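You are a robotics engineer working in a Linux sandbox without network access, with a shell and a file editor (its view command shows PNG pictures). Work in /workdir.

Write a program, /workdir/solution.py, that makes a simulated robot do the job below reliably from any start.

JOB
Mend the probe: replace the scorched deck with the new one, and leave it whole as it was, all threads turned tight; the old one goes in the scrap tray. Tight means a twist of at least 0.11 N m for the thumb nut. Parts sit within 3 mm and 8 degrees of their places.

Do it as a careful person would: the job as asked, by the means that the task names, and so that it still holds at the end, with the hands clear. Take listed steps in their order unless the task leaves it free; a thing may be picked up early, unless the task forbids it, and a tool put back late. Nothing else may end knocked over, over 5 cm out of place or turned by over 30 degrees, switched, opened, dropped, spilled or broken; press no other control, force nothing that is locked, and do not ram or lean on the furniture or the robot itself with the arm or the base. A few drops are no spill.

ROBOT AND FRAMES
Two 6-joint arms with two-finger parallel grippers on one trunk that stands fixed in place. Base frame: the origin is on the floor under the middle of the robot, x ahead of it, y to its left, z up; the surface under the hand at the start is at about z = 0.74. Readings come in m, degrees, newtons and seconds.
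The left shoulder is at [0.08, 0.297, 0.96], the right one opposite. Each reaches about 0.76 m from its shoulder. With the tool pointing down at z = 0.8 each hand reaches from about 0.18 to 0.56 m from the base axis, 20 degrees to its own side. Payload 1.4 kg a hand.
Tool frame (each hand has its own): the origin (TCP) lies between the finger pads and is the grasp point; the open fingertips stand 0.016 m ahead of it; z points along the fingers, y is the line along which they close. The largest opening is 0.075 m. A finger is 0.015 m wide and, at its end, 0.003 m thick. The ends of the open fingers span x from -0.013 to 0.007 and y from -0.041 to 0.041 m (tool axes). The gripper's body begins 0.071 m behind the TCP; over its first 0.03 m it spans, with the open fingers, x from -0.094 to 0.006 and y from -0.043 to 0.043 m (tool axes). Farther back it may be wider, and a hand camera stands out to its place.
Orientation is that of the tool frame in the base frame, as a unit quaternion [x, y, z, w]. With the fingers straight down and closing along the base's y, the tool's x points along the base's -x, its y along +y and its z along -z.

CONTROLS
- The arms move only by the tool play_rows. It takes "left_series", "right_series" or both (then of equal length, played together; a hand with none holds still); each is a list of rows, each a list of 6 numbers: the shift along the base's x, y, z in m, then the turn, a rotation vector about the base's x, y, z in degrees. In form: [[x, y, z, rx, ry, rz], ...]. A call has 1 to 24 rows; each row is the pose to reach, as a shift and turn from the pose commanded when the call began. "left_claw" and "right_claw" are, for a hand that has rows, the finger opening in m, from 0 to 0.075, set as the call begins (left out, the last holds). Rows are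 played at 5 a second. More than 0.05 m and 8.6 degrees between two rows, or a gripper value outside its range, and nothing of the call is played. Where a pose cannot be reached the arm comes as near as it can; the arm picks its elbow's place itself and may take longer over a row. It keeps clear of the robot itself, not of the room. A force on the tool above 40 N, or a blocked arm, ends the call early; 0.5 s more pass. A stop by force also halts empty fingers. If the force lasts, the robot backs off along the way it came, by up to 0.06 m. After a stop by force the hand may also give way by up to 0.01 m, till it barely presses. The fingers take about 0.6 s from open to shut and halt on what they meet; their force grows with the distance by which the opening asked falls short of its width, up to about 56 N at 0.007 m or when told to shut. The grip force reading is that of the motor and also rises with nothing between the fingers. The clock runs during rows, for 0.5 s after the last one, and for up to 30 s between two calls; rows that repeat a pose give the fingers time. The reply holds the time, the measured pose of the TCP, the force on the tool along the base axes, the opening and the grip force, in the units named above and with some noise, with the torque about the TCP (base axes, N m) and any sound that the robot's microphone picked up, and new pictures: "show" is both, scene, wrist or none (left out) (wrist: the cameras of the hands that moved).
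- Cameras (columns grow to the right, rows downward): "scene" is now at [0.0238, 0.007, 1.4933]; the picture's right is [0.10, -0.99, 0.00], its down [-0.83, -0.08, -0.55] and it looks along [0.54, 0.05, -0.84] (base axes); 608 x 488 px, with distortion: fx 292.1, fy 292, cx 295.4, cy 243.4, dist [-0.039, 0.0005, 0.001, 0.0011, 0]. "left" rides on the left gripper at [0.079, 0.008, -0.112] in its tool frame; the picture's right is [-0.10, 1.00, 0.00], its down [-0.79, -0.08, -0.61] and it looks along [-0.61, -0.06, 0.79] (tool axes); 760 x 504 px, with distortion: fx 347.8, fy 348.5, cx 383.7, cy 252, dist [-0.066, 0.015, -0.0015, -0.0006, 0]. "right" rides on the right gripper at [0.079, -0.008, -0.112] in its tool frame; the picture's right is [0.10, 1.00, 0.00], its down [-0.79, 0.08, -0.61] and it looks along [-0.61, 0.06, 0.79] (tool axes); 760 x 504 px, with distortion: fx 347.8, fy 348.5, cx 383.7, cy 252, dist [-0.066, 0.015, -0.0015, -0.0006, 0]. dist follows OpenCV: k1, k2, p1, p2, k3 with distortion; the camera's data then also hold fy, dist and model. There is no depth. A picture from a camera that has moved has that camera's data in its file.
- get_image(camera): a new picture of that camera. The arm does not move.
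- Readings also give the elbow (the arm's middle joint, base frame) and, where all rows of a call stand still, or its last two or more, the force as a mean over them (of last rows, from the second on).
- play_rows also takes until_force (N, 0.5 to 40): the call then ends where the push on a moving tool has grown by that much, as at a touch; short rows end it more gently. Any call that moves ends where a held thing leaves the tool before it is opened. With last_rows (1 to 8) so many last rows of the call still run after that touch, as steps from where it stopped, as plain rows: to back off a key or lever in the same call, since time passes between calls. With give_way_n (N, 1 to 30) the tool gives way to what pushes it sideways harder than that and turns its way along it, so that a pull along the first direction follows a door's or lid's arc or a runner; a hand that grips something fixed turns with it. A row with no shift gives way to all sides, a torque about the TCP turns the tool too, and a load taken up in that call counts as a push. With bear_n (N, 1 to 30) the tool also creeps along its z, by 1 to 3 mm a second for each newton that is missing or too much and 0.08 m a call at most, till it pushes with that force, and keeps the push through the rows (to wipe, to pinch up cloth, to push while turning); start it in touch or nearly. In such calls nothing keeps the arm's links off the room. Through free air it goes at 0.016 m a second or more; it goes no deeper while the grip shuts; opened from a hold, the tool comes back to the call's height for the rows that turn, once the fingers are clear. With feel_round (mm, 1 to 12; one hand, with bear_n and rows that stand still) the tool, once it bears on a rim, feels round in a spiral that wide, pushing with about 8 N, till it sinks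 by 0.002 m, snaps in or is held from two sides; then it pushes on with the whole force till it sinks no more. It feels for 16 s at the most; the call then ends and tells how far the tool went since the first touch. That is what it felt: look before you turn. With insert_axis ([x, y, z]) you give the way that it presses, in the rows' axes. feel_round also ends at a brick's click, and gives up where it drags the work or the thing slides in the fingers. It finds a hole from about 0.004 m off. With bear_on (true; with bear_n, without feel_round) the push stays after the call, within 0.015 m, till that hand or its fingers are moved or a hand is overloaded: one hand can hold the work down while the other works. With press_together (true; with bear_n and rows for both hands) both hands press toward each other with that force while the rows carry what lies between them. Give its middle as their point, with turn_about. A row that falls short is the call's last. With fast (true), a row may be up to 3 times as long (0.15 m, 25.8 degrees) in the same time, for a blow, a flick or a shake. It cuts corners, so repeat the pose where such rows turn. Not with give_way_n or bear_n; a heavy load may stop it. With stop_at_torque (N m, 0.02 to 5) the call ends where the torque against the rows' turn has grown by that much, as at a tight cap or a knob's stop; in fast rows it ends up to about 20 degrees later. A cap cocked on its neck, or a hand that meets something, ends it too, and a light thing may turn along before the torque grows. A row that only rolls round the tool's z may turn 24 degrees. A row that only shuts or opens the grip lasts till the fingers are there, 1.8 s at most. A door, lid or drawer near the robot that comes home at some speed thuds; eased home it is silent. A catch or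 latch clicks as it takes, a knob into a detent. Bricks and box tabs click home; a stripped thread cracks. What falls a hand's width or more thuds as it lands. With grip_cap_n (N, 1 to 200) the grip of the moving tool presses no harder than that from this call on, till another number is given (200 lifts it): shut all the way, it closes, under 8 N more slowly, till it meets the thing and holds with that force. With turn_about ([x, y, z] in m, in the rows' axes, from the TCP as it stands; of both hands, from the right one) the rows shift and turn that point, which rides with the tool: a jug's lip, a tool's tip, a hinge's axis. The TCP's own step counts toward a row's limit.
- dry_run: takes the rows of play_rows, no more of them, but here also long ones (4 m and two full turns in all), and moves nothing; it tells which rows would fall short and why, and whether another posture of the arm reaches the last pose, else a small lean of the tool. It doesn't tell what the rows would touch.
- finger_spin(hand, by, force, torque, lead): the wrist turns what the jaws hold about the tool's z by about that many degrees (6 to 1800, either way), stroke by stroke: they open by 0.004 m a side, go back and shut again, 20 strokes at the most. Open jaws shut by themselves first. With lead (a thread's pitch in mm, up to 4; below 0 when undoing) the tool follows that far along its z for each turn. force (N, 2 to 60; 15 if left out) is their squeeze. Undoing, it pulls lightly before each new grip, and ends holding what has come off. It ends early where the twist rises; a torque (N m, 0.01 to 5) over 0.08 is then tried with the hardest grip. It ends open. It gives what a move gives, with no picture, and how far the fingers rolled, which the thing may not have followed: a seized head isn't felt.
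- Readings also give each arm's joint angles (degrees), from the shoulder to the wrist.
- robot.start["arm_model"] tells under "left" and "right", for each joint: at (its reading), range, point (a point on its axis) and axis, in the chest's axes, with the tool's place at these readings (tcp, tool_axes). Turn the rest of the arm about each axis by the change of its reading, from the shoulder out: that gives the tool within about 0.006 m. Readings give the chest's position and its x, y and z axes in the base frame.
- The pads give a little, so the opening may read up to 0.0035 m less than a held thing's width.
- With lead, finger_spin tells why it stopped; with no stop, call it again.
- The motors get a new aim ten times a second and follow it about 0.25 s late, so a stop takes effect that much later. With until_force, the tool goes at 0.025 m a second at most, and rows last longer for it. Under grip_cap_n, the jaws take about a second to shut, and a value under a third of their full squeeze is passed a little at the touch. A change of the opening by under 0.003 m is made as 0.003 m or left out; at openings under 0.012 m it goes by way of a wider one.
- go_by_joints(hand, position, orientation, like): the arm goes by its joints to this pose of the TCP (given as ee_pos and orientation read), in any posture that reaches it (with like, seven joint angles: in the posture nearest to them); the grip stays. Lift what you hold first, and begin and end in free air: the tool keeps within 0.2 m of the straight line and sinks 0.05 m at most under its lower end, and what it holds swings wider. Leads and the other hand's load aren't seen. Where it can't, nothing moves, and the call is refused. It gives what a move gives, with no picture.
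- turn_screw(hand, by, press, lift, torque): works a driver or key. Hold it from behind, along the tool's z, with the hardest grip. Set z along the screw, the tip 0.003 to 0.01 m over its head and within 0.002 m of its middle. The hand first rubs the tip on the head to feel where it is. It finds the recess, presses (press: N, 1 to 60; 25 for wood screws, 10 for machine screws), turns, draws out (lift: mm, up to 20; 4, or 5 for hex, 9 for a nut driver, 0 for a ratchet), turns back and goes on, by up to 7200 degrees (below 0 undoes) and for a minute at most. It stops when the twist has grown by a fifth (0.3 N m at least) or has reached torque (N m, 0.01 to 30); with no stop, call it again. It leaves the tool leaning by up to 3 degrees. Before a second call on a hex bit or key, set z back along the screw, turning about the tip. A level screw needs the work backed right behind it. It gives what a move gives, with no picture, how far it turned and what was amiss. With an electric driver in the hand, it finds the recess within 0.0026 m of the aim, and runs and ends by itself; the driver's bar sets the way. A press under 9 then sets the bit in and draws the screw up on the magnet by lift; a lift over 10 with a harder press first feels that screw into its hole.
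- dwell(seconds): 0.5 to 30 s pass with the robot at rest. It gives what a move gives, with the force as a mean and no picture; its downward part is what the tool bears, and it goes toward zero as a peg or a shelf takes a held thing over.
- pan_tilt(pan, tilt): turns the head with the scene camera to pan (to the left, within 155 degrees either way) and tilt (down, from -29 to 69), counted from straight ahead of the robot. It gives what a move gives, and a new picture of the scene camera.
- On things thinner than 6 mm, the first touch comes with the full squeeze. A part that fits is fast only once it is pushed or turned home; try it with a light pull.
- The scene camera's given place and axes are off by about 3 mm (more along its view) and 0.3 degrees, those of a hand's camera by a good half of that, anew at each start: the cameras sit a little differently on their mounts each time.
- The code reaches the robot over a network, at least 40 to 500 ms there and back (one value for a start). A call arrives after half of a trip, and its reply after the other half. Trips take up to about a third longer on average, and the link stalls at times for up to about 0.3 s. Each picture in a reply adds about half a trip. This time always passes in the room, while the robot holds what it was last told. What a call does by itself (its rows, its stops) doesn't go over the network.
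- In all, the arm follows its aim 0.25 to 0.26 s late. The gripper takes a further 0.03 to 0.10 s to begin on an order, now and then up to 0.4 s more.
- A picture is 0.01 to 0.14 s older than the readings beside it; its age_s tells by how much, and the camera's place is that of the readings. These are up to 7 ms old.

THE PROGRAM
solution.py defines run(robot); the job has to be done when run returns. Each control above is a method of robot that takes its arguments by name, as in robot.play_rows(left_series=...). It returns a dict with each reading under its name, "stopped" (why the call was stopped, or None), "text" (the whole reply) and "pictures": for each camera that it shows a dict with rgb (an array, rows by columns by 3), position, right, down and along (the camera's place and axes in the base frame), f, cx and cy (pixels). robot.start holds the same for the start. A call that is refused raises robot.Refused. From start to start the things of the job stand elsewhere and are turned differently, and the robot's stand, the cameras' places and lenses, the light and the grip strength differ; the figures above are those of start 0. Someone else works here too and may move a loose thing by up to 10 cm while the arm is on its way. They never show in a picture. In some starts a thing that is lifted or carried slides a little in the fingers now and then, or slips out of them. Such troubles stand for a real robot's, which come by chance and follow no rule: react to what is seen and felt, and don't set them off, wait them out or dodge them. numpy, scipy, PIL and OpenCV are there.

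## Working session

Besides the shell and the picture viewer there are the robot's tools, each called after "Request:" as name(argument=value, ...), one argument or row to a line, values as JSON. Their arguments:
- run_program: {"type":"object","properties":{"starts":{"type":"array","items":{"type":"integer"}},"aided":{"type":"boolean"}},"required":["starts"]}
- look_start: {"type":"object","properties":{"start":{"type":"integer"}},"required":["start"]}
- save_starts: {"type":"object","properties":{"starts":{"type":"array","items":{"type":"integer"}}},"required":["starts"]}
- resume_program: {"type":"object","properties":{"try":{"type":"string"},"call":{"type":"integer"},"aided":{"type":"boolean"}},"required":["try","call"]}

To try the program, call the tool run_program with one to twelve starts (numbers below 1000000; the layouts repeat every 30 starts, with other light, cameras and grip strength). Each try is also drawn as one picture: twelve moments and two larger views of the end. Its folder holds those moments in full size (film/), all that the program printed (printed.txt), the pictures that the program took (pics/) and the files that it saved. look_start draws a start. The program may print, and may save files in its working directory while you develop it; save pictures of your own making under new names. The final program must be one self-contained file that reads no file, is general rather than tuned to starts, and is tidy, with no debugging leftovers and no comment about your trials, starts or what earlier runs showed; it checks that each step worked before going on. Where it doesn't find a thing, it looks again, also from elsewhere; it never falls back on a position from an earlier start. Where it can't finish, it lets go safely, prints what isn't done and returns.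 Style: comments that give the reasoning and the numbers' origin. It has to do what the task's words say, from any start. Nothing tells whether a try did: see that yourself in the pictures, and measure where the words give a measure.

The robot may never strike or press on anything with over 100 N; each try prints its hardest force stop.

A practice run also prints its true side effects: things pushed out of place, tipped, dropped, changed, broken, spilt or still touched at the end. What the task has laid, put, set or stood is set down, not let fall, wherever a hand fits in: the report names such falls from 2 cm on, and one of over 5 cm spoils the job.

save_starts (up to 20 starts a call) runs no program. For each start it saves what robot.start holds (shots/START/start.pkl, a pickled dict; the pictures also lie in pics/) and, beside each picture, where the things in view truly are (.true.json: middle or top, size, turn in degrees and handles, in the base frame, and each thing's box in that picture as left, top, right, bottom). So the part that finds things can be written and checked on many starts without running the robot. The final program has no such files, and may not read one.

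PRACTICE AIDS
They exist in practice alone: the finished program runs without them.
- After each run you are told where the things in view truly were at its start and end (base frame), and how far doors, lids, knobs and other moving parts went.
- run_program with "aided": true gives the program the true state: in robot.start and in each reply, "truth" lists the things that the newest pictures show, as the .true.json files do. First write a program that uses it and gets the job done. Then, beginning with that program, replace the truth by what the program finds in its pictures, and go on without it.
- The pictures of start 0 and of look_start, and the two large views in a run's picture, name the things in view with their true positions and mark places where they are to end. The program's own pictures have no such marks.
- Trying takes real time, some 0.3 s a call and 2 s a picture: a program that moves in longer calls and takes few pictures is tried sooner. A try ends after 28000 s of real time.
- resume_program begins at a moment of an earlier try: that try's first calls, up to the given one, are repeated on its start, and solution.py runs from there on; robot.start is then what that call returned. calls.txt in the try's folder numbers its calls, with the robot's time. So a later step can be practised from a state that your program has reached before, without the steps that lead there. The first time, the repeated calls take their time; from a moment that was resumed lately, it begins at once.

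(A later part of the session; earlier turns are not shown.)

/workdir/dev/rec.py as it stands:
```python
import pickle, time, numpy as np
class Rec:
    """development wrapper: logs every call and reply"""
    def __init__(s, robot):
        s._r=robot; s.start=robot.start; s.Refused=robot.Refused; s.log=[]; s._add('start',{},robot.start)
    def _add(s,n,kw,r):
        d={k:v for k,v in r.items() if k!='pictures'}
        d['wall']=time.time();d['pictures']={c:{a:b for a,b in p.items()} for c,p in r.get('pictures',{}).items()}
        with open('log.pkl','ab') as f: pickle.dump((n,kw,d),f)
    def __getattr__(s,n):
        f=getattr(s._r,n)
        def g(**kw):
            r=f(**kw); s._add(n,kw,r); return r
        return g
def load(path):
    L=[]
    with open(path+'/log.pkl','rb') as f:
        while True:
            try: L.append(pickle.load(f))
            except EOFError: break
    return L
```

View /workdir/pics/a.png

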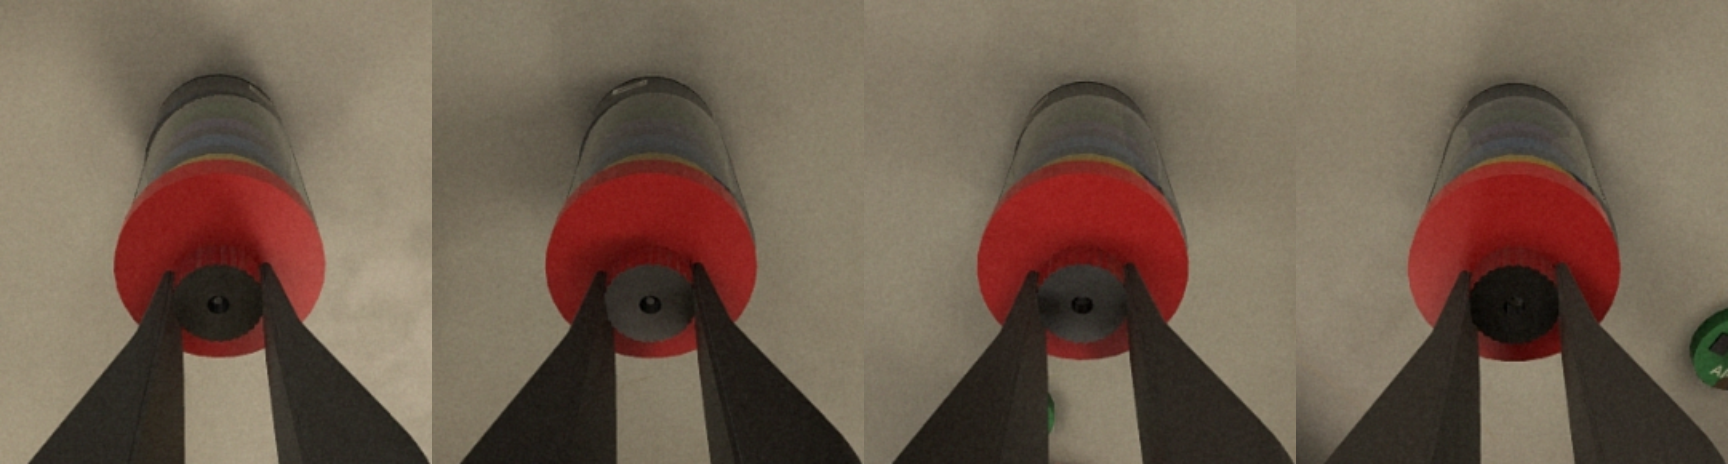

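```bash
cd /workdir && ls && cat build.sh && wc -l src/*.py && cat src/a_base.py src/b_vision.py
```

```text
build.sh
dev
mont.py
pics
runs
shots
solution.py
src
start0
tab.py
#!/bin/sh
cat /workdir/src/*.py > /workdir/dev/main.py
   53 src/a_base.py
  233 src/b_vision.py
   73 src/c_parts.py
  244 src/d_arm.py
  184 src/e_job.py
  787 total
"""Mend the probe."""
import cv2
import numpy as np
from scipy.ndimage import gaussian_filter1d
from scipy.spatial.transform import Rotation

rad, deg, norm = np.radians, np.degrees, np.linalg.norm
MM = 1e-3
TABLE = 0.74
UP = np.array([0.0, 0.0, 1.0])


class Trouble(Exception):
    """A step that could not be done; the text says which."""


def rot(vector):
    return Rotation.from_rotvec(vector).as_matrix()


def rotvec(matrix):
    return Rotation.from_matrix(matrix).as_rotvec()


def unit(v):
    return v / norm(v, axis=-1, keepdims=True)


def wrap(angle):
    return (angle + 180) % 360 - 180


def turned(yaw):
    return rot(UP * rad(yaw))


def yaw_of(R):
    return deg(np.arctan2(R[1, 0], R[0, 0]))


def tilt_of(R):
    return deg(np.arccos(np.clip(R[2, 2], -1, 1)))


def orient(yaw, pitch=0.0):
    """Fingers down, the camera behind them as seen along yaw; pitch swings the fingers ahead."""
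    return turned(yaw) @ rot([0, -rad(pitch), 0]) @ np.diag([-1.0, 1.0, -1.0])


def at(xy, height=0.0):
    """The point so high above a place on the table."""
    return np.array([xy[0], xy[1], TABLE + height])


# ---------------------------------------------------------------------------------------------
# Pictures and the fitting of outlines
# ---------------------------------------------------------------------------------------------

# Directions in RGB: how the inside of an outline differs from what lies outside it.
ANY = np.zeros(3)
DARK, LIGHT = -unit(np.ones(3)), unit(np.ones(3))
RED, GREEN = unit(np.array([2.0, -1, -1])), unit(np.array([-0.55, 0.80, -0.25]))
BLUE, PURPLE = unit(np.array([-0.65, -0.10, 0.75])), unit(np.array([-0.14, -0.63, 0.77]))
YELLOW = unit(np.array([0.54, 0.26, -0.80]))


class View:
    """A picture with its lens and its place (t, R) in the base frame."""

    def __init__(self, picture):
        self.img = picture["rgb"].astype(np.float32)
        self.K = np.array([[picture["f"], 0, picture["cx"]],
                           [0, picture.get("fy", picture["f"]), picture["cy"]], [0, 0, 1.0]])
        self.dist = np.array(picture.get("dist", np.zeros(5)), float)
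        u, _, vt = np.linalg.svd(np.c_[picture["right"], picture["down"], picture["along"]])
        self.R, self.t = u @ vt, np.array(picture["position"], float)
        self.blocked = np.zeros(self.img.shape[:2], np.float32)

    def px(self, points):
        """Pixels of base-frame points; what lies behind or far beside the lens lands off the picture."""
        c = (points - self.t) @ self.R
        x, y = (np.clip(c[..., k] / np.maximum(c[..., 2], 1e-4), -1.6, 1.6) for k in (0, 1))
        k1, k2, p1, p2, k3 = self.dist
        r = x * x + y * y
        g = 1 + r * (k1 + r * (k2 + r * k3))
        u = x * g + 2 * p1 * x * y + p2 * (r + 2 * x * x)
        v = y * g + p1 * (r + 2 * y * y) + 2 * p2 * x * y
        return np.stack([u * self.K[0, 0] + self.K[0, 2], v * self.K[1, 1] + self.K[1, 2]], -1)

    def sample(self, uv, image=None):
        image = self.img if image is None else image
        m = np.asarray(uv, np.float32).reshape(-1, uv.shape[-2], 2)
        out = cv2.remap(image, m[..., 0], m[..., 1], cv2.INTER_LINEAR, borderMode=cv2.BORDER_REPLICATE)
        return out.reshape(uv.shape[:-1] + image.shape[2:])

    def sees(self, uv):
        size = np.array(self.img.shape[1::-1])
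        return (uv > 3).all(-1) & (uv < size - 4).all(-1) & (self.sample(uv, self.blocked) < 0.01)

    def block(self, points, margin=3):
        """Leave out of all fits what the hull of these points covers."""
        hull = cv2.convexHull(np.round(self.px(points)).astype(np.int32))
        cv2.fillPoly(self.blocked, [hull], 1)
        cv2.polylines(self.blocked, [hull], True, 1, 2 * margin)

    def from_above(self, xy, reach, height, cell):
        """The picture redrawn on a level plane: its points, their colours, and which are in sight."""
        steps = np.arange(-reach, reach + cell / 2, cell)
        points = at(xy, height) + np.stack(np.broadcast_arrays(steps[:, None], steps, 0.0), -1)
        uv = self.px(points)
        return points, self.sample(uv), self.sees(uv)

    def likeness(self, colours, hue):
        """0..1 for how clearly colours have this hue. Most of a picture is grey: that sets the white."""
        c = colours / unit(np.median(self.img[::4, ::4].reshape(-1, 3), axis=0))
        c = (c - c.mean(-1, keepdims=True)) / (c.mean(-1, keepdims=True) + 10)
        along = c @ hue
        return np.clip((along - 1.8 * norm(c - along[..., None] * hue, axis=-1) - 0.05) / 0.15, 0, 1)


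class Shape:
    """Edges of a thing, and upright cylinders that hide edges, in its own frame; given in mm."""

    def __init__(self):
        self.solids, self.rings, self.flanks, self.lines = [], [], [], []

    def solid(self, r, z0, z1, x=0, y=0):
        self.solids.append(np.array([x, y, r, z0, z1]) * MM)
        return self

    def ring(self, r, z, inside=ANY, x=0, y=0):
        self.rings.append((*np.array([x, y, r, z]) * MM, inside))
        return self

    def flank(self, r, z0, z1, inside=ANY, x=0, y=0):
        self.flanks.append((*np.array([x, y, r, z0, z1]) * MM, inside))
        return self

    def line(self, a, b, inside=ANY):
        self.lines.append((np.array(a) * MM, np.array(b) * MM, inside))
        return self

    def box(self, x0, x1, y0, y1, z, inside=ANY):
        corners = [(x0, y0, z), (x1, y0, z), (x1, y1, z), (x0, y1, z)]
        for k in range(4):
            self.line(corners[k - 1], corners[k], inside)
        return self

    def outline(self, eye, gap):
        """Points on the edges that an eye sees, about gap apart, their tangents and inside colours."""
        pieces = []
        for x, y, r, z, inside in self.rings:
            a = np.linspace(0, 2 * np.pi, max(12, int(2 * np.pi * r / gap)), endpoint=False)
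            pieces.append((np.c_[x + r * np.cos(a), y + r * np.sin(a), 0 * a + z],
                           np.c_[-np.sin(a), np.cos(a), 0 * a] * np.sign(eye[2] - z), inside))
        lines = list(self.lines)
        for x, y, r, z0, z1, inside in self.flanks:
            dx, dy = eye[:2] - [x, y]
            if np.hypot(dx, dy) > 1.2 * r:
                for side in (1, -1):
                    a = np.arctan2(dy, dx) + side * np.arccos(r / np.hypot(dx, dy))
                    ends = [np.array([x + r * np.cos(a), y + r * np.sin(a), z]) for z in (z0, z1)]
                    lines.append((*ends[::side], inside))
        for a, b, inside in lines:
            n = max(2, int(norm(np.cross(b - a, unit(eye - a))) / gap))
            pieces.append((a + (np.arange(n)[:, None] + 0.5) / n * (b - a), np.tile(unit(b - a), (n, 1)), inside))
        points, tangents = (np.vstack([piece[k] for piece in pieces]) for k in (0, 1))
        inside = np.vstack([np.tile(piece[2], (len(piece[0]), 1)) for piece in pieces])
        ray, seen = eye - points, np.ones(len(points), bool)
        for x, y, r, z0, z1 in self.solids:  # shrunk by 0.2 mm, so that none hides its own edges
            o = points[:, :2] - [x, y]
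            a, b = (ray[:, :2] ** 2).sum(1) + 1e-12, (o * ray[:, :2]).sum(1)
            root = np.sqrt(np.maximum(b * b - a * ((o * o).sum(1) - (r - 2e-4) ** 2), 0))
            levels = np.sort((np.array([[z0 + 2e-4], [z1 - 2e-4]]) - points[:, 2]) / ray[:, 2], axis=0)
            enter = np.maximum(np.maximum((-b - root) / a, levels[0]), 0)
            seen &= enter >= np.minimum((-b + root) / a, levels[1])
        return points[seen], tangents[seen], inside[seen]


class Edges:
    """Edge strength along the normals of a drawn outline, and how the outline moves with its pose."""

    def __init__(self, view, shape, p, R, span):
        points, tangents, inside = shape.outline((view.t - p) @ R, 2.5 * norm(view.t - p) / view.K[0, 0])
        arms = points @ R.T
        uv = view.px(p + arms)
        keep = view.sees(uv)
        self.count, self.share = int(keep.sum()), keep.mean()
        if self.count < 12:
            return
        arms, uv, inside = arms[keep], uv[keep], inside[keep]
        along = unit(view.px(p + arms + 1e-4 * tangents[keep] @ R.T) - uv)
        normal = np.c_[-along[:, 1], along[:, 0]]
        shift = np.stack([((view.px(p + arms + 1e-5 * e) - uv) * normal).sum(1) / 1e-5 for e in np.eye(3)], 1)
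        self.J = np.c_[shift, np.cross(arms, shift)]
        self.uv, self.normal = uv, normal
        steps = np.arange(-span - 2, span + 2.01, 0.5)
        profile = sum(view.sample(uv[:, None] + normal[:, None] * steps[:, None] + along[:, None] * k)
                      for k in (-1, 0, 1)) / 3
        slope = 2 * gaussian_filter1d(profile, 1.6, axis=1, order=1)[:, 4:-4]
        signed = np.maximum(-(slope * inside[:, None]).sum(2), 0)
        self.steps = steps[4:-4]
        self.strength = e = np.where(inside.any(1)[:, None], signed, norm(slope, axis=2))
        self.crest = np.pad((e[:, 1:-1] >= e[:, :-2]) & (e[:, 1:-1] > e[:, 2:]), ((0, 0), (1, 1)))

    def refine(self, x, prior, weight, widths):
        """Robust least squares to the nearest crests; widths (px) narrow from round to round."""
        e, rows = self.strength, np.arange(self.count)
        for width in widths:
            near = np.exp(-0.5 * ((self.steps - (self.J @ x)[:, None]) / (1.2 * width)) ** 2)
            k = np.clip((np.sqrt(e) * near * self.crest).argmax(1), 1, len(self.steps) - 2)
            a, b, c = e[rows, k - 1], e[rows, k], e[rows, k + 1]
            offset = self.steps[k] + 0.5 * np.clip(0.5 * (a - c) / np.minimum(a - 2 * b + c, -1e-6), -1, 1)
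            b = b * self.crest[rows, k]
            w = b * b / (b * b + 16) / (1 + ((offset - self.J @ x) / width) ** 2) ** 2
            self.information = self.J.T @ (self.J * w[:, None])
            x = np.linalg.solve(self.information + weight, self.J.T @ (w * offset) + weight @ prior)
        # Grain gives slopes of up to about 2.5 grey levels a pixel.
        self.met = (np.abs(offset - self.J @ x) < 0.8) & (b > 2.5)
        return x

    def consensus(self, prior, weight):
        """The pose that most edges agree on, from many random sets of six crests."""
        e = self.strength
        chance = (e * e / (e * e + 36) * self.crest).ravel() ** 2 + 1e-9
        drawn = np.random.default_rng(0).choice(e.size, (1500, 6), p=chance / chance.sum())
        point, step = np.divmod(drawn, len(self.steps))
        Jt = self.J[point].transpose(0, 2, 1)
        poses = np.linalg.solve(Jt @ self.J[point] + weight,
                                Jt @ self.steps[step][..., None] + (weight @ prior)[:, None])[..., 0]

        def score(xs):
            k = np.round((xs @ self.J.T - self.steps[0]) * 2).astype(int)
            hit = e[np.arange(self.count), np.clip(k, 0, len(self.steps) - 1)] * (k >= 0) * (k < len(self.steps))
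            return (hit * hit / (hit * hit + 25)).sum(1) - ((xs - prior) @ weight * (xs - prior)).sum(1)

        best = np.vstack([poses[np.argsort(-score(poses))[:12]], np.zeros(6)])
        best = np.array([self.refine(x, prior, weight, (2, 1.2, 0.8)) for x in best])
        return best[score(best).argmax()]


class Fit:
    """The pose of a shape in a view. doubt: of the first guess, sideways and in height (mm), in tilt
    and in yaw (degrees). good: the share of the outline in sight that meets an edge."""

    def __init__(self, view, shape, p, R, doubt, spans=(10, 4)):
        side, height, tilt, yaw = doubt
        weight = np.diag(np.r_[np.array([side, side, height]) * MM, rad([tilt, tilt, yaw])] ** -2.0)
        self.p, self.R, self.good = p, R, 0.0
        for span in (*spans, 0, 0):
            self.edges = edges = Edges(view, shape, self.p, self.R, max(span, 3))
            if edges.count < 12 or edges.share < 0.2:
                return
            prior = np.r_[p - self.p, rotvec(R @ self.R.T)]
            x = edges.consensus(prior, weight) if span else edges.refine(np.zeros(6), prior, weight, (1, 0.7, 0.5))
            self.p, self.R = self.p + x[:3], rot(x[3:]) @ self.R
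        self.good = edges.met.mean()


def find_discs(view, xy, reach, radius, height, hue):
    """Places within reach of xy where a level disc of this radius and hue may be, the best first."""
    cell = max(0.001, 0.7 * norm(view.t - at(xy, height)) / view.K[0, 0])
    points, colours, seen = view.from_above(xy, reach + 1.5 * radius, height, cell)
    n = int(1.4 * radius / cell)
    dx, dy = np.mgrid[-n:n + 1, -n:n + 1] * cell
    r = np.hypot(dx, dy)

    def mean(image, kernel, factor=1.0):
        kernel = (kernel * factor / kernel.sum()).astype(np.float32)
        return cv2.filter2D((image * seen).astype(np.float32), -1, kernel, borderType=cv2.BORDER_CONSTANT)

    # Doubled angles make an edge count whichever of its sides is the brighter.
    gx, gy = np.gradient(cv2.GaussianBlur(colours, (0, 0), 1.0), axis=(0, 1))
    energy = (gx * gx + gy * gy).sum(2) + 6
    rim, angle = np.exp(-0.5 * ((r - radius) / cell) ** 2), 2 * np.arctan2(dy, dx)
    score = (mean((gx * gx - gy * gy).sum(2) / energy, rim, np.cos(angle))
             + mean(2 * (gx * gy).sum(2) / energy, rim, np.sin(angle)))
    if hue is not None:
        like = view.likeness(colours, hue)
        inside = mean(like, r < radius)
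        score = (score + inside - mean(like, (r > 1.2 * radius) & (r < 1.4 * radius))) * (inside > 0.2)
    score = score * (norm(points[..., :2] - xy[:2], axis=-1) < reach)
    peak = (score == cv2.dilate(score, np.ones((n, n), np.uint8))) & (score > 0.15)
    order = np.argsort(-score[peak])[:4]
    return [(at(p), s) for p, s in zip(points[peak][order], score[peak][order])]
```

```bash
cd /workdir && cat src/c_parts.py src/d_arm.py
```

```text
# ---------------------------------------------------------------------------------------------
# The parts. Sizes are measured on close pictures of them; a part's origin is the middle of its
# underside, and a deck's x points at its key hole.
# ---------------------------------------------------------------------------------------------

BASE_TOP, KEY_TOP, ROD_TOP = 0.030, 0.094, 0.124  # above the table
KEY_ARM = 17  # mm from the rod to the key rod


class Part:
    """radius and face: of the disc that the fingers hold; seat: its underside's height in the probe;
    grip: the height over its underside at which the fingertips hold it; squeeze in N."""

    def __init__(self, name, hue, radius, face, top, seat, grip, squeeze):
        self.name, self.hue, self.squeeze = name, hue, squeeze
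        self.radius, self.face, self.top, self.seat, self.grip = np.array([radius, face, top, seat, grip]) * MM
        self.keyed = name.endswith("deck")
        self.p, self.R = None, np.eye(3)

    def draw(self, shape, z=0.0, marks=True):
        """Add the part's edges to a shape, its underside z mm up."""
        r, face = self.radius / MM, z + self.face / MM
        if self.name == "shell":
            return shape.ring(r, face).ring(26, face).ring(r, z).flank(r, z, face)
        shape.solid(r, z, face).ring(r, face).ring(r, z).flank(r, z, face)
        if self.keyed:
            shape.solid(6, face, z + 18).ring(6, z + 18)
            if marks:
                shape.ring(2.1, face, DARK, x=KEY_ARM).box(-4.2, 7.8, 9.4, 18.4, face + 1.4)
        elif marks:
            shape.ring(2.8, face, DARK)
        return shape

    @property
    def shape(self):
        return self.draw(Shape())

    def hull(self):
        a = np.linspace(0, 2 * np.pi, 24)
        rims = [np.c_[self.radius * np.cos(a), self.radius * np.sin(a), 0 * a + z] for z in (0, self.face)]
        return self.p + np.vstack(rims) @ self.R.T


def key_yaw(view, p, R, hue):
    """By how much a deck's key hole is turned from R's x. Seen from the hub, the black chip lies to the
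    left of that hole, the bright can to its right and the lettering opposite."""
    yaws = rad(np.arange(0, 360, 2.0))[:, None]

    def patch(xs, ys, z):
        x, y = (g.ravel() * MM for g in np.meshgrid(xs, ys))
        local = np.stack(np.broadcast_arrays(x * np.cos(yaws) - y * np.sin(yaws),
                                             x * np.sin(yaws) + y * np.cos(yaws), z * MM), -1)
        return view.sample(view.px(p + local @ R.T))

    around = patch([13.5, 20.5], [-1, 0, 1], 10)
    plain = np.median(around.reshape(-1, 3), axis=0)

    def coloured(colours):
        return np.clip((colours / colours.mean(-1, keepdims=True).clip(5) - 1) @ hue
                       / ((plain / plain.mean() - 1) @ hue), 0, 1).mean(1)

    def bright(colours):
        return colours.mean((1, 2))

    along = np.linspace(-3.5, 6.5, 6)
    chip, can = patch(along, [11, 14, 17], 11), patch(along, [-11, -14, -17], 12.5)
    beside = patch([-7, 10], [-17, -14, -11, 11, 14, 17], 10)
    hole = patch([16, 17, 18], [-1, 0, 1], 10)
    score = (2 * coloured(beside) - coloured(chip) - coloured(can) + coloured(around)
             - np.clip(bright(hole) / bright(around), 0.4, 1.1))
    return float(deg(yaws[score.argmax(), 0]))


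# ---------------------------------------------------------------------------------------------
# An arm: joint-space aims that allow for friction, and a model of where the tool truly is
# ---------------------------------------------------------------------------------------------

JOINTS = [0, 1, 3, 4, 5, 6]  # of the seven angles read, the third never moves
# Measured in free air: by how much each joint stops short of its aim, and N m per radian of lag.
LAG = rad([0.2, 0.75, 0.5, 0.55, 0.45, 0.4])
STIFFNESS = np.array([80.0, 80, 80, 10, 10, 10])
# A finger's outline as the hand's camera sees it: tool x, outward from the pad, tool z.
FINGER = MM * np.array([(6.7, 22.2, -47.9), (6.6, 7.2, -11.8), (6.5, 2.4, 15.5), (5.8, 0, 15.6),
                        (-4.4, 0, 15.6), (-16.6, 0, 2.1), (-34.5, 1, -17.8)])


class Arm:
    def __init__(self, robot, side):
        self.robot, self.side = robot, side
        model, chest = robot.start["arm_model"][side], np.array(robot.start["chest position"])
        self.q0, self.range = rad(np.array(model["at"])[JOINTS]), rad(np.array(model["range"])[JOINTS])
        self.points, self.axes = np.array(model["point"])[JOINTS] + chest, unit(np.array(model["axis"])[JOINTS])
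        self.p0 = np.array(model["tcp"]) + chest
        self.R0 = Rotation.from_matrix(np.array(model["tool_axes"]).T).as_matrix()
        self.shoulder = self.points[0, :2]
        # What the readings miss: six joint offsets and the sag of three joints; then the place of the
        # thing being watched. A Kalman filter learns them from things that stand upright on the table.
        self.x = np.zeros(11)
        self.P = np.diag(np.r_[rad([1.5, 1, 1, 1.5, 1.5, 2, 0.3, 0.3, 0.7]), 0, 0] ** 2)
        self.watched, self.views_learnt = None, 0
        self.held = self.in_hand = None
        self.read(robot.start)
        self.aim, self.aim_known = self.q.copy(), False
        view = View(robot.start["pictures"][side])
        self.eye_R, self.eye_t = self.R.T @ view.R, self.R.T @ (view.t - self.p)

    def forward(self, q):
        """Tool position, orientation and Jacobian."""
        R, t, axes, points = np.eye(3), np.zeros(3), [], []
        for axis, point, turn in zip(self.axes, self.points, rot(self.axes * (q - self.q0)[:, None])):
            axes.append(R @ axis)
            points.append(R @ point + t)
            t, R = t + R @ (point - turn @ point), R @ turn
        p = R @ self.p0 + t
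        return p, R @ self.R0, np.vstack([np.cross(axes, p - np.array(points)).T, np.transpose(axes)])

    def error_terms(self, q):
        """How the nine unknowns bend the joints; sag grows with the lever that gravity has."""
        terms = np.eye(6, 9)
        terms[1:4, 6:] = np.diag(self.forward(q)[2][2, 1:4] / 0.3)
        return terms

    def true_pose(self, q):
        return self.forward(q + self.error_terms(q) @ self.x[:9])

    def solve(self, p, R, q=None):
        """The readings at which the tool truly has this pose, or None if it is out of reach."""
        if q is None:
            bearing, mirror = self.bearing(p), np.sign(self.axes[0, 2])
            roll = np.clip(wrap(yaw_of(R) - 180 - bearing), -110, 110)
            q = rad([mirror * bearing, 25, 110, 45, 90, -mirror * roll])
        for _ in range(25):
            p1, R1, J = self.forward(q)
            miss = np.r_[p - p1, rotvec(R @ R1.T)]
            if np.abs(miss).max() < 1e-5:
                q = q - self.error_terms(q) @ self.x[:9]
                # The elbow stays bent by 20 degrees, and 2 degrees are left for the lead of the aims.
                free = (q > self.range[:, 0] + rad(2)).all() and (q < self.range[:, 1] - rad(2)).all()
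                return q if free and q[2] > rad(20) else None
            step = np.linalg.solve(J.T @ J + 1e-6 * np.eye(6), J.T @ miss)
            q = q + step * min(1, 0.4 / np.abs(step).max())
        return None

    def bearing(self, xy):
        return deg(np.arctan2(*(xy[:2] - self.shoulder)[::-1]))

    def read(self, reply):
        """Joint angles come to 0.1 degree and the TCP to 0.1 mm; the two together give finer angles."""
        get = lambda name: np.array(reply[f"{self.side}_{name}"])
        q = rad(get("joint angles")[JOINTS])
        p, R, J = self.forward(q)
        turn = rotvec(Rotation.from_quat(get("orientation")).as_matrix() @ R.T)
        self.q = q + np.linalg.lstsq(np.vstack([J[:3] / 5e-5, J[3:] / 6e-4, np.eye(6) / 5e-4]),
                                     np.r_[(get("ee_pos") - p) / 5e-5, turn / 6e-4, np.zeros(6)], rcond=None)[0]
        self.opening, self.force, self.torque = float(get("opening")), get("force"), get("ft_torque")
        self.p, self.R, self.J = self.true_pose(self.q)
        self.reply = reply

    def jump(self, q):
        """In free air only. go_by_joints takes an absolute pose, so after it the aim is known again."""
        p, R, _ = self.forward(q)
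        self.read(self.robot.go_by_joints(hand=self.side, position=p.tolist(),
                                          orientation=Rotation.from_matrix(R).as_quat().tolist()))
        self.aim, self.aim_known = q, True

    def play(self, aims, opening=None, squeeze=None, fast=False, look=False):
        """Pass through these joint aims, a row or more for each. With look, return the camera's view."""
        limit = np.array([0.05, rad(8.6)]) * (2.9 if fast else 0.97)
        rows, last = [], self.aim
        for aim in list(aims) + [aims[-1]] * look:  # a still row lets the arm settle for the picture
            aim = np.clip(aim, self.range[:, 0] + rad(0.5), self.range[:, 1] - rad(0.5))
            (p0, R0, _), (p1, R1, _) = self.forward(last), self.forward(aim)
            n = int(max(np.array([norm(p1 - p0), norm(rotvec(R1 @ R0.T))]) / limit)) + 1
            rows += [last + (aim - last) * k / n for k in range(1, n + 1)]
            last = aim
        while rows:
            batch, rows = rows[:24], rows[24:]
            p0, R0, _ = self.forward(self.aim)
            series = [np.r_[p - p0, deg(rotvec(R @ R0.T))].tolist() for p, R, _ in map(self.forward, batch)]
            options = {f"{self.side}_claw": opening, "grip_cap_n": squeeze, "fast": fast or None,
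                       "show": "wrist" if look and not rows else None}
            self.read(self.robot.play_rows(**{f"{self.side}_series": series},
                                           **{k: v for k, v in options.items() if v is not None}))
            self.aim = batch[-1]
            if self.reply["stopped"]:
                # The force reading is the motors' own, so it tells how far the aim now lies from the arm.
                self.aim = self.q - self.J.T @ np.r_[self.force, self.torque] / STIFFNESS
                self.aim_known = False
                raise Trouble(f"the {self.side} arm was stopped: {self.reply['stopped']}")
        return self.view(self.reply) if look else None

    def lead(self, path, press=0.0):
        """Aims for a path of joint angles: ahead by the lag of each joint that moves, and by what
        the joints must yield for a push of so many newtons straight down."""
        n = len(path) - 1
        return [b + np.clip((b - a) * n / rad(0.3), -1, 1) * LAG - self.forward(b)[2][2] * press / STIFFNESS
                for a, b in zip(path, path[1:])]

    def path(self, poses, start=None):
        path = [self.q if start is None else start]
        for p, R in poses:
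            path.append(self.solve(p, R, path[-1]))
            if path[-1] is None:
                raise Trouble(f"{np.round(p, 3)} is out of the {self.side} arm's reach")
        return path

    def go(self, p, R=None, step=0.02, press=0.0, **options):
        """Move the tool along a straight line, so far in each row."""
        turn = rotvec((self.R if R is None else R) @ self.R.T)
        n = int(max(norm(p - self.p) / step, norm(turn) / rad(7))) + 1
        poses = [(self.p + (p - self.p) * k / n, rot(turn * k / n) @ self.R) for k in range(1, n + 1)]
        return self.play(self.lead(self.path(poses), press), **options)

    def settle(self, p, R, side=0.001, height=0.0015, tries=5):
        """The joints stick and slip, so that a move lands about 1 mm off at random and a move of that
        size does nothing. Come in anew, from above and aside, until one lands well."""
        shift = np.zeros(3)
        for k in range(tries):
            miss = p - self.p
            if norm(miss[:2]) < side and abs(miss[2]) < height:
                return
            way = []
            if norm(miss) < 0.006:
                across = R[:, 1] * np.sign(miss @ R[:, 1]) * (abs(miss @ R[:, 1]) > 0.6 * side)
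                way = [(p + 0.007 * UP - 0.003 * across, R)] * 2
                shift += 0.5 * miss * (k > 0)
            start = way[0][0] if way else self.p
            n = int(norm(p - start) / 0.008) + 2
            way += [(start + (p + shift - start) * i / n, R) for i in range(1, n + 1)]
            self.play(self.lead(self.path(way)))

    def over(self, p, R, height):
        """Joint angles for the tool so high over p, drawn back toward the shoulder as far as reach demands."""
        inward = unit(np.r_[self.shoulder - p[:2], 0])
        for back in np.arange(0, 0.16, 0.015):
            q = self.solve(np.r_[p[:2], max(p[2], height)] + back * inward, R)
            if q is not None:
                return q
        raise Trouble(f"{np.round(p, 3)} is out of the {self.side} arm's reach")

    def travel(self, p, R, height, **options):
        """Up to this height, across by the joints (which meets no limit on the way), and down to p."""
        if self.p[2] < height - 0.005:
            self.go(*self.true_pose(self.over(self.p, self.R, height))[:2], step=0.03)
        if not self.aim_known:
            self.jump(self.q)
        end = self.over(p, R, height)
        p1, R1, _ = self.true_pose(end)
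        n = int(max(norm(p1 - self.p) / 0.035, np.abs(end - self.q).max() / rad(7))) + 1
        path = [self.q + (end - self.q) * k / n for k in range(n + 1)]
        aims = self.lead(path)
        if norm(p - p1) > 0.002:
            n = int(norm(p - p1) / 0.025) + 1
            aims += [end] + self.lead(self.path([(p1 + (p - p1) * k / n, R) for k in range(1, n + 1)], end))
        return self.play(aims, **options)

    def hold(self, rows=1, **options):
        return self.play([self.aim] * rows, **options)

    def relax(self, rows=1, **options):
        """Aim where the arm is, so that it pushes on nothing."""
        return self.play([self.q] * rows, **options)

    def view(self, reply):
        view = View(reply["pictures"][self.side])
        view.R, view.t = self.R @ self.eye_R, self.p + self.R @ self.eye_t
        for sign in (1, -1):
            finger = np.vstack([FINGER, MM * np.array([(7, 30, -62), (7, 2, -62), (-70, 2, -60)])])
            corners = self.p + ((finger + [0, self.opening / 2, 0]) * [1, sign, 1]) @ self.R.T
            view.block(corners[1:7])
            view.block(corners[[0, 1, 6, 7, 8, 9]])
        view.blocked[345:] = 1  # from this row on the gripper's body fills the picture
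        return view

    def find_own_camera(self):
        """The camera sits up to a few mm from where it is said to; the fingers' outline shows where."""
        view = self.hold(look=True)
        view.blocked[:] = 0
        shape = Shape()
        for sign in (1, -1):
            corners = (FINGER + [0, self.opening / 2, 0]) * [1, sign, 1] / MM
            for a, b in zip(corners, corners[1:]):
                shape.line(*(a, b)[::sign], DARK)
        fit = Fit(view, shape, self.p, self.R, (3, 3, 0.01, 0.01), (16, 5))
        if fit.good > 0.6:
            self.eye_t = self.eye_t - self.R.T @ (fit.p - self.p)
        return fit.good > 0.6

    def learn(self, view, fit, thing, height=0.0):
        """The fit is of a thing that stands upright, so high over the table, and has not moved since
        it became the watched one. Correct the model by it, and the view and the fit to match."""
        if thing is not self.watched:
            self.watched, self.x[9:] = thing, fit.p[:2]
            self.P[9:], self.P[:, 9:] = 0, 0
            self.P[9, 9] = self.P[10, 10] = 0.02 ** 2
        moves = np.vstack([self.J[:3] + np.cross(self.J[3:].T, fit.p - self.p).T, self.J[3:5]])
        H = np.c_[moves @ self.error_terms(self.q), -np.eye(5, 2)]
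        miss = np.r_[at(self.x[9:], height) - fit.p, np.cross(fit.R[:, 2], UP)[:2]]
        # Noise: the fit's (neighbouring edge points err alike, hence the 9), backlash, and the model's.
        noise = (np.linalg.inv(fit.edges.information / 9 + np.diag([0.05 ** -2] * 3 + [0.3 ** -2] * 3))[:5, :5]
                 + moves @ np.diag(rad([0.1, 0.07, 0.05, 0.06, 0.1, 0.12]) ** 2) @ moves.T
                 + np.diag(np.r_[0.3 * MM, 0.3 * MM, 0.8 * MM, rad([0.1, 0.1])] ** 2))
        S = H @ self.P @ H.T + noise
        self.surprise = miss @ np.linalg.solve(S, miss)
        if self.surprise > 30:  # five standard deviations: the thing has moved or does not stand upright
            self.watched = None
            return
        gain = self.P @ H.T @ np.linalg.inv(S)
        self.x, self.P = self.x + gain @ miss, self.P - gain @ S @ gain.T
        self.views_learnt += 1
        p, R = self.p, self.R
        self.p, self.R, self.J = self.true_pose(self.q)
        for posed, place in ((view, "t"), (fit, "p")):
            setattr(posed, place, self.p + self.R @ R.T @ (getattr(posed, place) - p))
            posed.R = self.R @ R.T @ posed.R
```

```bash
cd /workdir && cat src/e_job.py && cat dev/dv.py && cat solution.py
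```

```text
# ---------------------------------------------------------------------------------------------
# The job
# ---------------------------------------------------------------------------------------------

def log(*a):
    print(*a, flush=True)


class Job:
    def __init__(self, robot):
        self.robot = robot
        self.arms = [Arm(robot, "left"), Arm(robot, "right")]
        self.old = Part("scorched deck", GREEN, 25, 10, 18, 30, 2, 30)
        self.new = Part("new deck", GREEN, 25, 10, 18, 30, 2, 30)
        self.decks = [Part("camera deck", PURPLE, 25, 10, 18, 48, 2, 30),
                      Part("compass deck", BLUE, 25, 10, 18, 66, 2, 30),
                      Part("radio deck", YELLOW, 25, 10, 18, 84, 2, 30)]
        self.shell = Part("shell", None, 29, 72, 72, 30, 50, 15)
        self.lid = Part("lid", RED, 29, 10, 10, 102, 2.5, 30)
        self.nut = Part("nut", None, 11.7, 14, 14, 117, 1.5, 30)
        self.stack = [self.old, *self.decks, self.shell, self.lid, self.nut]
        self.base = self.key = None

    def stack_shape(self):
        shape = Shape().solid(29, 0, 30).ring(29, 0, DARK).flank(29, 0, 30, DARK)
        if self.lid in self.stack:
            return self.lid.draw(shape.solid(29, 30, 102), 102, marks=False)
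        if self.shell in self.stack:
            return shape.solid(29, 30, 84).ring(25, 94).ring(6, 102).flank(2.5, 102, 120)
        for deck in self.stack:
            deck.draw(shape, deck.seat / MM, marks=False)
        return shape.ring(29, 30).flank(2.5, 30 + 18 * len(self.stack), 120)

    def see_stack(self, arm, view, doubt=(3, 1.5, 0.3, 1)):
        fit = Fit(view, self.stack_shape(), self.base, np.eye(3), doubt)
        log("   stack", fit.p * 1e3, "tilt %.2f good %.2f share %.2f" % (tilt_of(fit.R), fit.good, fit.edges.share))
        if fit.good < 0.4:
            raise Trouble("the probe is not where it stood")
        self.base = at(fit.p)
        return fit

    def see_held(self, arm, view):
        part = arm.held
        p, R = arm.p + arm.R @ arm.in_hand[0], arm.R @ arm.in_hand[1]
        fit = Fit(view, part.shape, p, R, (2, 2, 1, 2))
        log("   held", (fit.p - p) * 1e3, deg(rotvec(fit.R @ R.T)), "good %.2f" % fit.good)
        if fit.good < 0.4:
            raise Trouble(f"the {part.name} is not in the fingers")
        part.p, part.R = fit.p, fit.R
        arm.in_hand = arm.R.T @ (fit.p - arm.p), arm.R.T @ fit.R
        if part is not self.shell:
            view.block(part.hull())

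    def see_part(self, arm, view, part, height=0.0):
        found = find_discs(view, part.p, 0.02, part.radius, height + part.face, part.hue)
        if not found:
            raise Trouble(f"the {part.name} is not in sight")
        fit = Fit(view, part.draw(Shape(), marks=not part.keyed), found[0][0] + height * UP, np.eye(3), (3, 2, 0.5, 1))
        if part.keyed:
            R = fit.R @ turned(key_yaw(view, fit.p, fit.R, part.hue))
            fit = Fit(view, part.shape, fit.p, R, (1, 1, 0.5, 3), (3,))
        part.p, part.R = fit.p, turned(yaw_of(fit.R))
        log("  ", part.name, fit.p * 1e3, "yaw %.1f tilt %.1f good %.2f" % (yaw_of(fit.R), tilt_of(fit.R), fit.good))
        return fit

    @staticmethod
    def grip_point(part, R):
        """Where the TCP must be for the pads to meet the part's rim just above the fingertips."""
        pad = MM * np.array([-4 * R[2, 0], 0, 11.5])
        lowest = (FINGER[2:5] * [1, 0, 1] @ R[2]).min()
        return np.r_[part.p[:2] - (R @ pad)[:2], part.p[2] + part.grip - lowest]

    @staticmethod
    def tool_pose(arm, p, yaw):
        """The tool's pose that puts the held part upright at p, turned to this yaw."""
        R = turned(yaw) @ arm.in_hand[1].T
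        return p - R @ arm.in_hand[0], R

    def safe_height(self, arm):
        hang = 0.016 if arm.held is None else max(0.016, arm.in_hand[0][2] + 0.005)
        return TABLE + 0.131 + 0.02 + hang

    def pick(self, arm, part, R):
        height = part.seat if part in self.stack else 0.0
        opening = min(2 * part.radius + 0.02, 0.075)
        p = self.grip_point(part, R)
        view = arm.travel(np.r_[p[:2], max(p[2] + 0.04, TABLE + 0.15 * (height > 0))], R, self.safe_height(arm), opening=opening, look=True)
        self.see_part(arm, view, part, height)
        view = arm.go(self.grip_point(part, R) + 0.018 * UP, R, look=True)
        self.see_part(arm, view, part, height)
        p = self.grip_point(part, R)
        arm.settle(p, R, 0.0013)
        arm.in_hand = arm.R.T @ (part.p - arm.p), arm.R.T @ part.R
        view = arm.relax(5, opening=0.0, squeeze=part.squeeze, look=True)
        log("   shut", (p - arm.p) * 1e3, arm.opening)
        if abs(arm.opening - 2 * part.radius + 0.001) > 0.003:
            raise Trouble(f"the fingers missed the {part.name}")
        arm.held = part
        self.see_held(arm, view)

    def release(self, arm):
        arm.relax(3, opening=min(2 * arm.held.radius + 0.016, 0.075))
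        arm.held = None

    def place(self, arm, xy, yaw, floor=0.0):
        part = arm.held
        p, R = self.tool_pose(arm, at(xy, floor), yaw)
        self.see_held(arm, arm.travel(p + 0.015 * UP, R, self.safe_height(arm), look=True))
        p, R = self.tool_pose(arm, at(xy, floor), yaw)
        arm.go(p - 0.003 * UP, R, step=0.006)
        log("   down", (arm.p - p) * 1e3, arm.force)
        part.p = arm.p + arm.R @ arm.in_hand[0]
        self.release(arm)
        self.see_part(arm, arm.go(arm.p + 0.035 * UP, look=True), part, floor)

    def lower(self, arm, height, yaw, step=0.005):
        """Lower the held part down the probe's axis; by how much it stays above that height."""
        p, R = self.tool_pose(arm, at(self.base, height), yaw)
        arm.go(p, R, step=step)
        log("   lower %.0f yaw %.0f" % (height * 1e3, yaw), (arm.p - p) * 1e3, arm.force)
        return arm.p[2] - p[2]

    def put_on(self, arm, yaw):
        part = arm.held
        mouth = self.decks[-1].seat + self.decks[-1].face if part is self.shell else ROD_TOP
        p, R = self.tool_pose(arm, at(self.base, ROD_TOP + 0.02), yaw)
        view = arm.travel(p, R, self.safe_height(arm), look=True)
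        for attempt in range(8):
            self.see_held(arm, view)
            self.see_stack(arm, view)
            for _ in range(3):
                p, R = self.tool_pose(arm, at(self.base, mouth + 0.003), yaw)
                arm.settle(p, R, 0.0008)
                view = arm.hold(look=True)
                self.see_held(arm, view)
                self.see_stack(arm, view)
                log("   off", (part.p - at(self.base, mouth)) * 1e3)
                if norm((part.p - self.base)[:2]) < 0.001:
                    break
            if self.lower(arm, mouth - 0.007, yaw) < 0.003:
                break
            view = arm.go(p + 0.008 * UP, R, look=True)
        else:
            raise Trouble(f"the {part.name} does not go on")
        if part.keyed:
            for turn in (0, 4, -4, 8, -8):
                self.lower(arm, KEY_TOP + 0.003, yaw + turn, 0.008)
                if self.lower(arm, KEY_TOP - 0.007, yaw + turn) < 0.003:
                    yaw += turn
                    break
            else:
                raise Trouble(f"the {part.name} does not take the key rod")
        height = (arm.p + arm.R @ arm.in_hand[0])[2] - TABLE
        for level in np.linspace(height, part.seat - 0.003, int((height - part.seat) / 0.015) + 2)[1:]:
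            short = self.lower(arm, level, yaw, 0.006)
            if short > 0.006:
                raise Trouble(f"the {part.name} sticks")
        part.p = arm.p + arm.R @ arm.in_hand[0]
        self.release(arm)
        self.stack.append(part)
        view = arm.go(np.r_[arm.p[:2], max(TABLE + 0.15, arm.p[2] + 0.03)], look=True)
        self.see_part(arm, view, part, part.seat)
        self.see_stack(arm, view)
        if part.keyed:
            self.key = yaw_of(part.R)

    def nut_rise(self, arm, view):
        """Find the probe anew, and return by how much its nut stands above the lid."""
        probe = Fit(view, self.lid.draw(self.stack_shape(), 102, marks=False), self.base, np.eye(3), (3, 2, 0.5, 1))
        arm.watched = None
        arm.learn(view, probe, self.stack)
        self.base = at(probe.p)
        face = Shape().ring(11.7, 126, -RED).ring(2.8, 126, DARK)
        nut = Fit(view, face, probe.p + 0.0025 * UP, probe.R, (0.15, 3, 0.01, 0.01), (8, 3))
        rise = (nut.p - probe.p) @ probe.R[:, 2]
        log("   probe", probe.p * 1e3, "good %.2f nut %.2f rise %.2f" % (probe.good, nut.good, rise * 1e3), (nut.p - probe.p)[:2] * 1e3)
        return rise

    def swing(self, arm, p, start, end, press=0.0, per_row=24.0, lift=0.0):
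        n = int(np.ceil(abs(end - start) / per_row))
        poses = [(p + lift * UP * min(1, (n - k) / 2), orient(start + (end - start) * k / n)) for k in range(n + 1)]
        path = arm.path(poses)[1:]
        return arm.lead(path[:1] * 2, press) + arm.lead(path, press), path[-1]
"""dev helpers for main.py"""
import sys,pickle,numpy as np,cv2
sys.path.insert(0,'/workdir/dev')
import main as M
from main import *
from fit import tile
np.set_printoptions(precision=2,suppress=True,linewidth=180)
def views(run):
    out=[]
    with open('/workdir/runs/'+run+'/views.pkl','rb') as f:
        while True:
            try: d=pickle.load(f)
            except EOFError: return out
            v=View.__new__(View);v.__dict__.update(d['v']);v.img=v.rgb.astype(np.float32);v.blocked=v.mask.astype(np.float32);d['v']=v;out.append(d)
def draw(v,f,size=400,pad=12,tag=''):
    e=f.edges
    if e.count<12: return np.zeros((size,size,3),np.uint8)
    uv=e.uv;c=(uv.min(0)+uv.max(0))/2;h=(uv.max(0)-uv.min(0)).max()/2+pad;z=size/2/h
    A=np.array([[z,0,size/2-z*c[0]],[0,z,size/2-z*c[1]]]);im=cv2.warpAffine(np.clip((v.img/255)**.7*255,0,255).astype(np.uint8),A,(size,size),flags=cv2.INTER_CUBIC)
    for p,m in zip(uv,getattr(e,'met',np.zeros(len(uv)))): cv2.circle(im,tuple(np.round(A@np.r_[p,1]).astype(int).tolist()),1,(0,255,255) if m else (255,0,255),-1)
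    cv2.putText(im,'%s %.2f'%(tag,f.good),(3,14),0,.5,(255,255,0),1);return im
from rec import Rec
class Robot(Rec):
    def __getattr__(s,n):
        g=Rec.__getattr__(s,n)
        def h(**kw):
            r=g(**kw);s.calls=s.__dict__.get('calls',0)+1;s.last=r
            ex=[l[:150] for l in r.get('text','').split('\n') if l and not l.startswith(('left','right','chest','head','time_s'))]
            if ex and n=='play_rows' and any('picture' not in e.lower() for e in ex): print('   !!',ex)
            return r
        return h
def where(r,*names):
    T={t['name']:t for t in r.get('truth',[]) if 'centre' in t}
    return [(n,t['centre'],t['yaw'],t['tilt']) for n,t in T.items() if any(k in n for k in names)]
def dump(job,name,calls0=0):
    rb=job.robot;job.robot=None
    for a in job.arms: a.robot=None;a.reply={k:v for k,v in a.reply.items() if k!='pictures'}
    pickle.dump(job,open('/workdir/dev/st_'+name+'.pkl','wb'));job.robot=rb
    for a in job.arms: a.robot=rb
    print('## state',name,'at call',calls0+rb.calls,'t',rb.last.get('time_s'),flush=True)
def undump(robot,name):
    job=pickle.load(open('/workdir/dev/st_'+name+'.pkl','rb'));job.robot=robot
    for a in job.arms: a.robot=robot
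    return job
import sys; sys.path.insert(0,'/workdir/dev')
from dv import *
def run(robot):
    robot=Robot(robot);J=undump(robot,'26_nut');A=J.arms[0];A.read(robot.start)
    def w(): print('      ',where(robot.last,'base','nut'),A.force,A.torque,'t',robot.last['time_s'])
    h=A.bearing(J.base);a,b=h+108,h-108
    rise=J.nut_rise(A,A.go(at(J.base,.155),orient(a),opening=.042,look=True))
    A.settle(at(J.base,.1305+rise),orient(a));corr=np.zeros(3)
    for k in range(14):
        rise=J.nut_rise(A,A.hold(look=True)) if k==0 else rise
        if rise<.0007: break
        p=np.r_[J.base[:2],A.p[2]];aims,end=J.swing(A,p,a,b,8)
        A.play([A.aim,A.q]+aims+[aims[-1],end],opening=0.,squeeze=200,fast=True)
        p=at(J.base,.1305+max(rise-.0005,0));aims,end=J.swing(A,p+corr,b,a,lift=.003)
        rise=J.nut_rise(A,A.play([A.aim]+aims,opening=.042,fast=True,look=True));corr+=.4*(p-A.p);print(k,(p-A.p)*1e3);w()
    dump(J,'26_near',363)
    p=np.r_[J.base[:2],A.p[2]];A.relax(3,opening=0.);y=a
    def nutyaw(): return [x[2] for x in where(robot.last,'base','nut')]
    for i in range(20):
        aims,end=J.swing(A,p,y,y-10,12,5);y-=10
        A.play(aims[1:],look=True);print('turn',round(y-a),'tool %.1f'%wrap(yaw_of(A.R)-180-a),nutyaw(),A.force,A.torque,'lag5 %.2f'%deg(A.aim[5]-A.q[5]))
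    dump(J,'26_mid',363)
```

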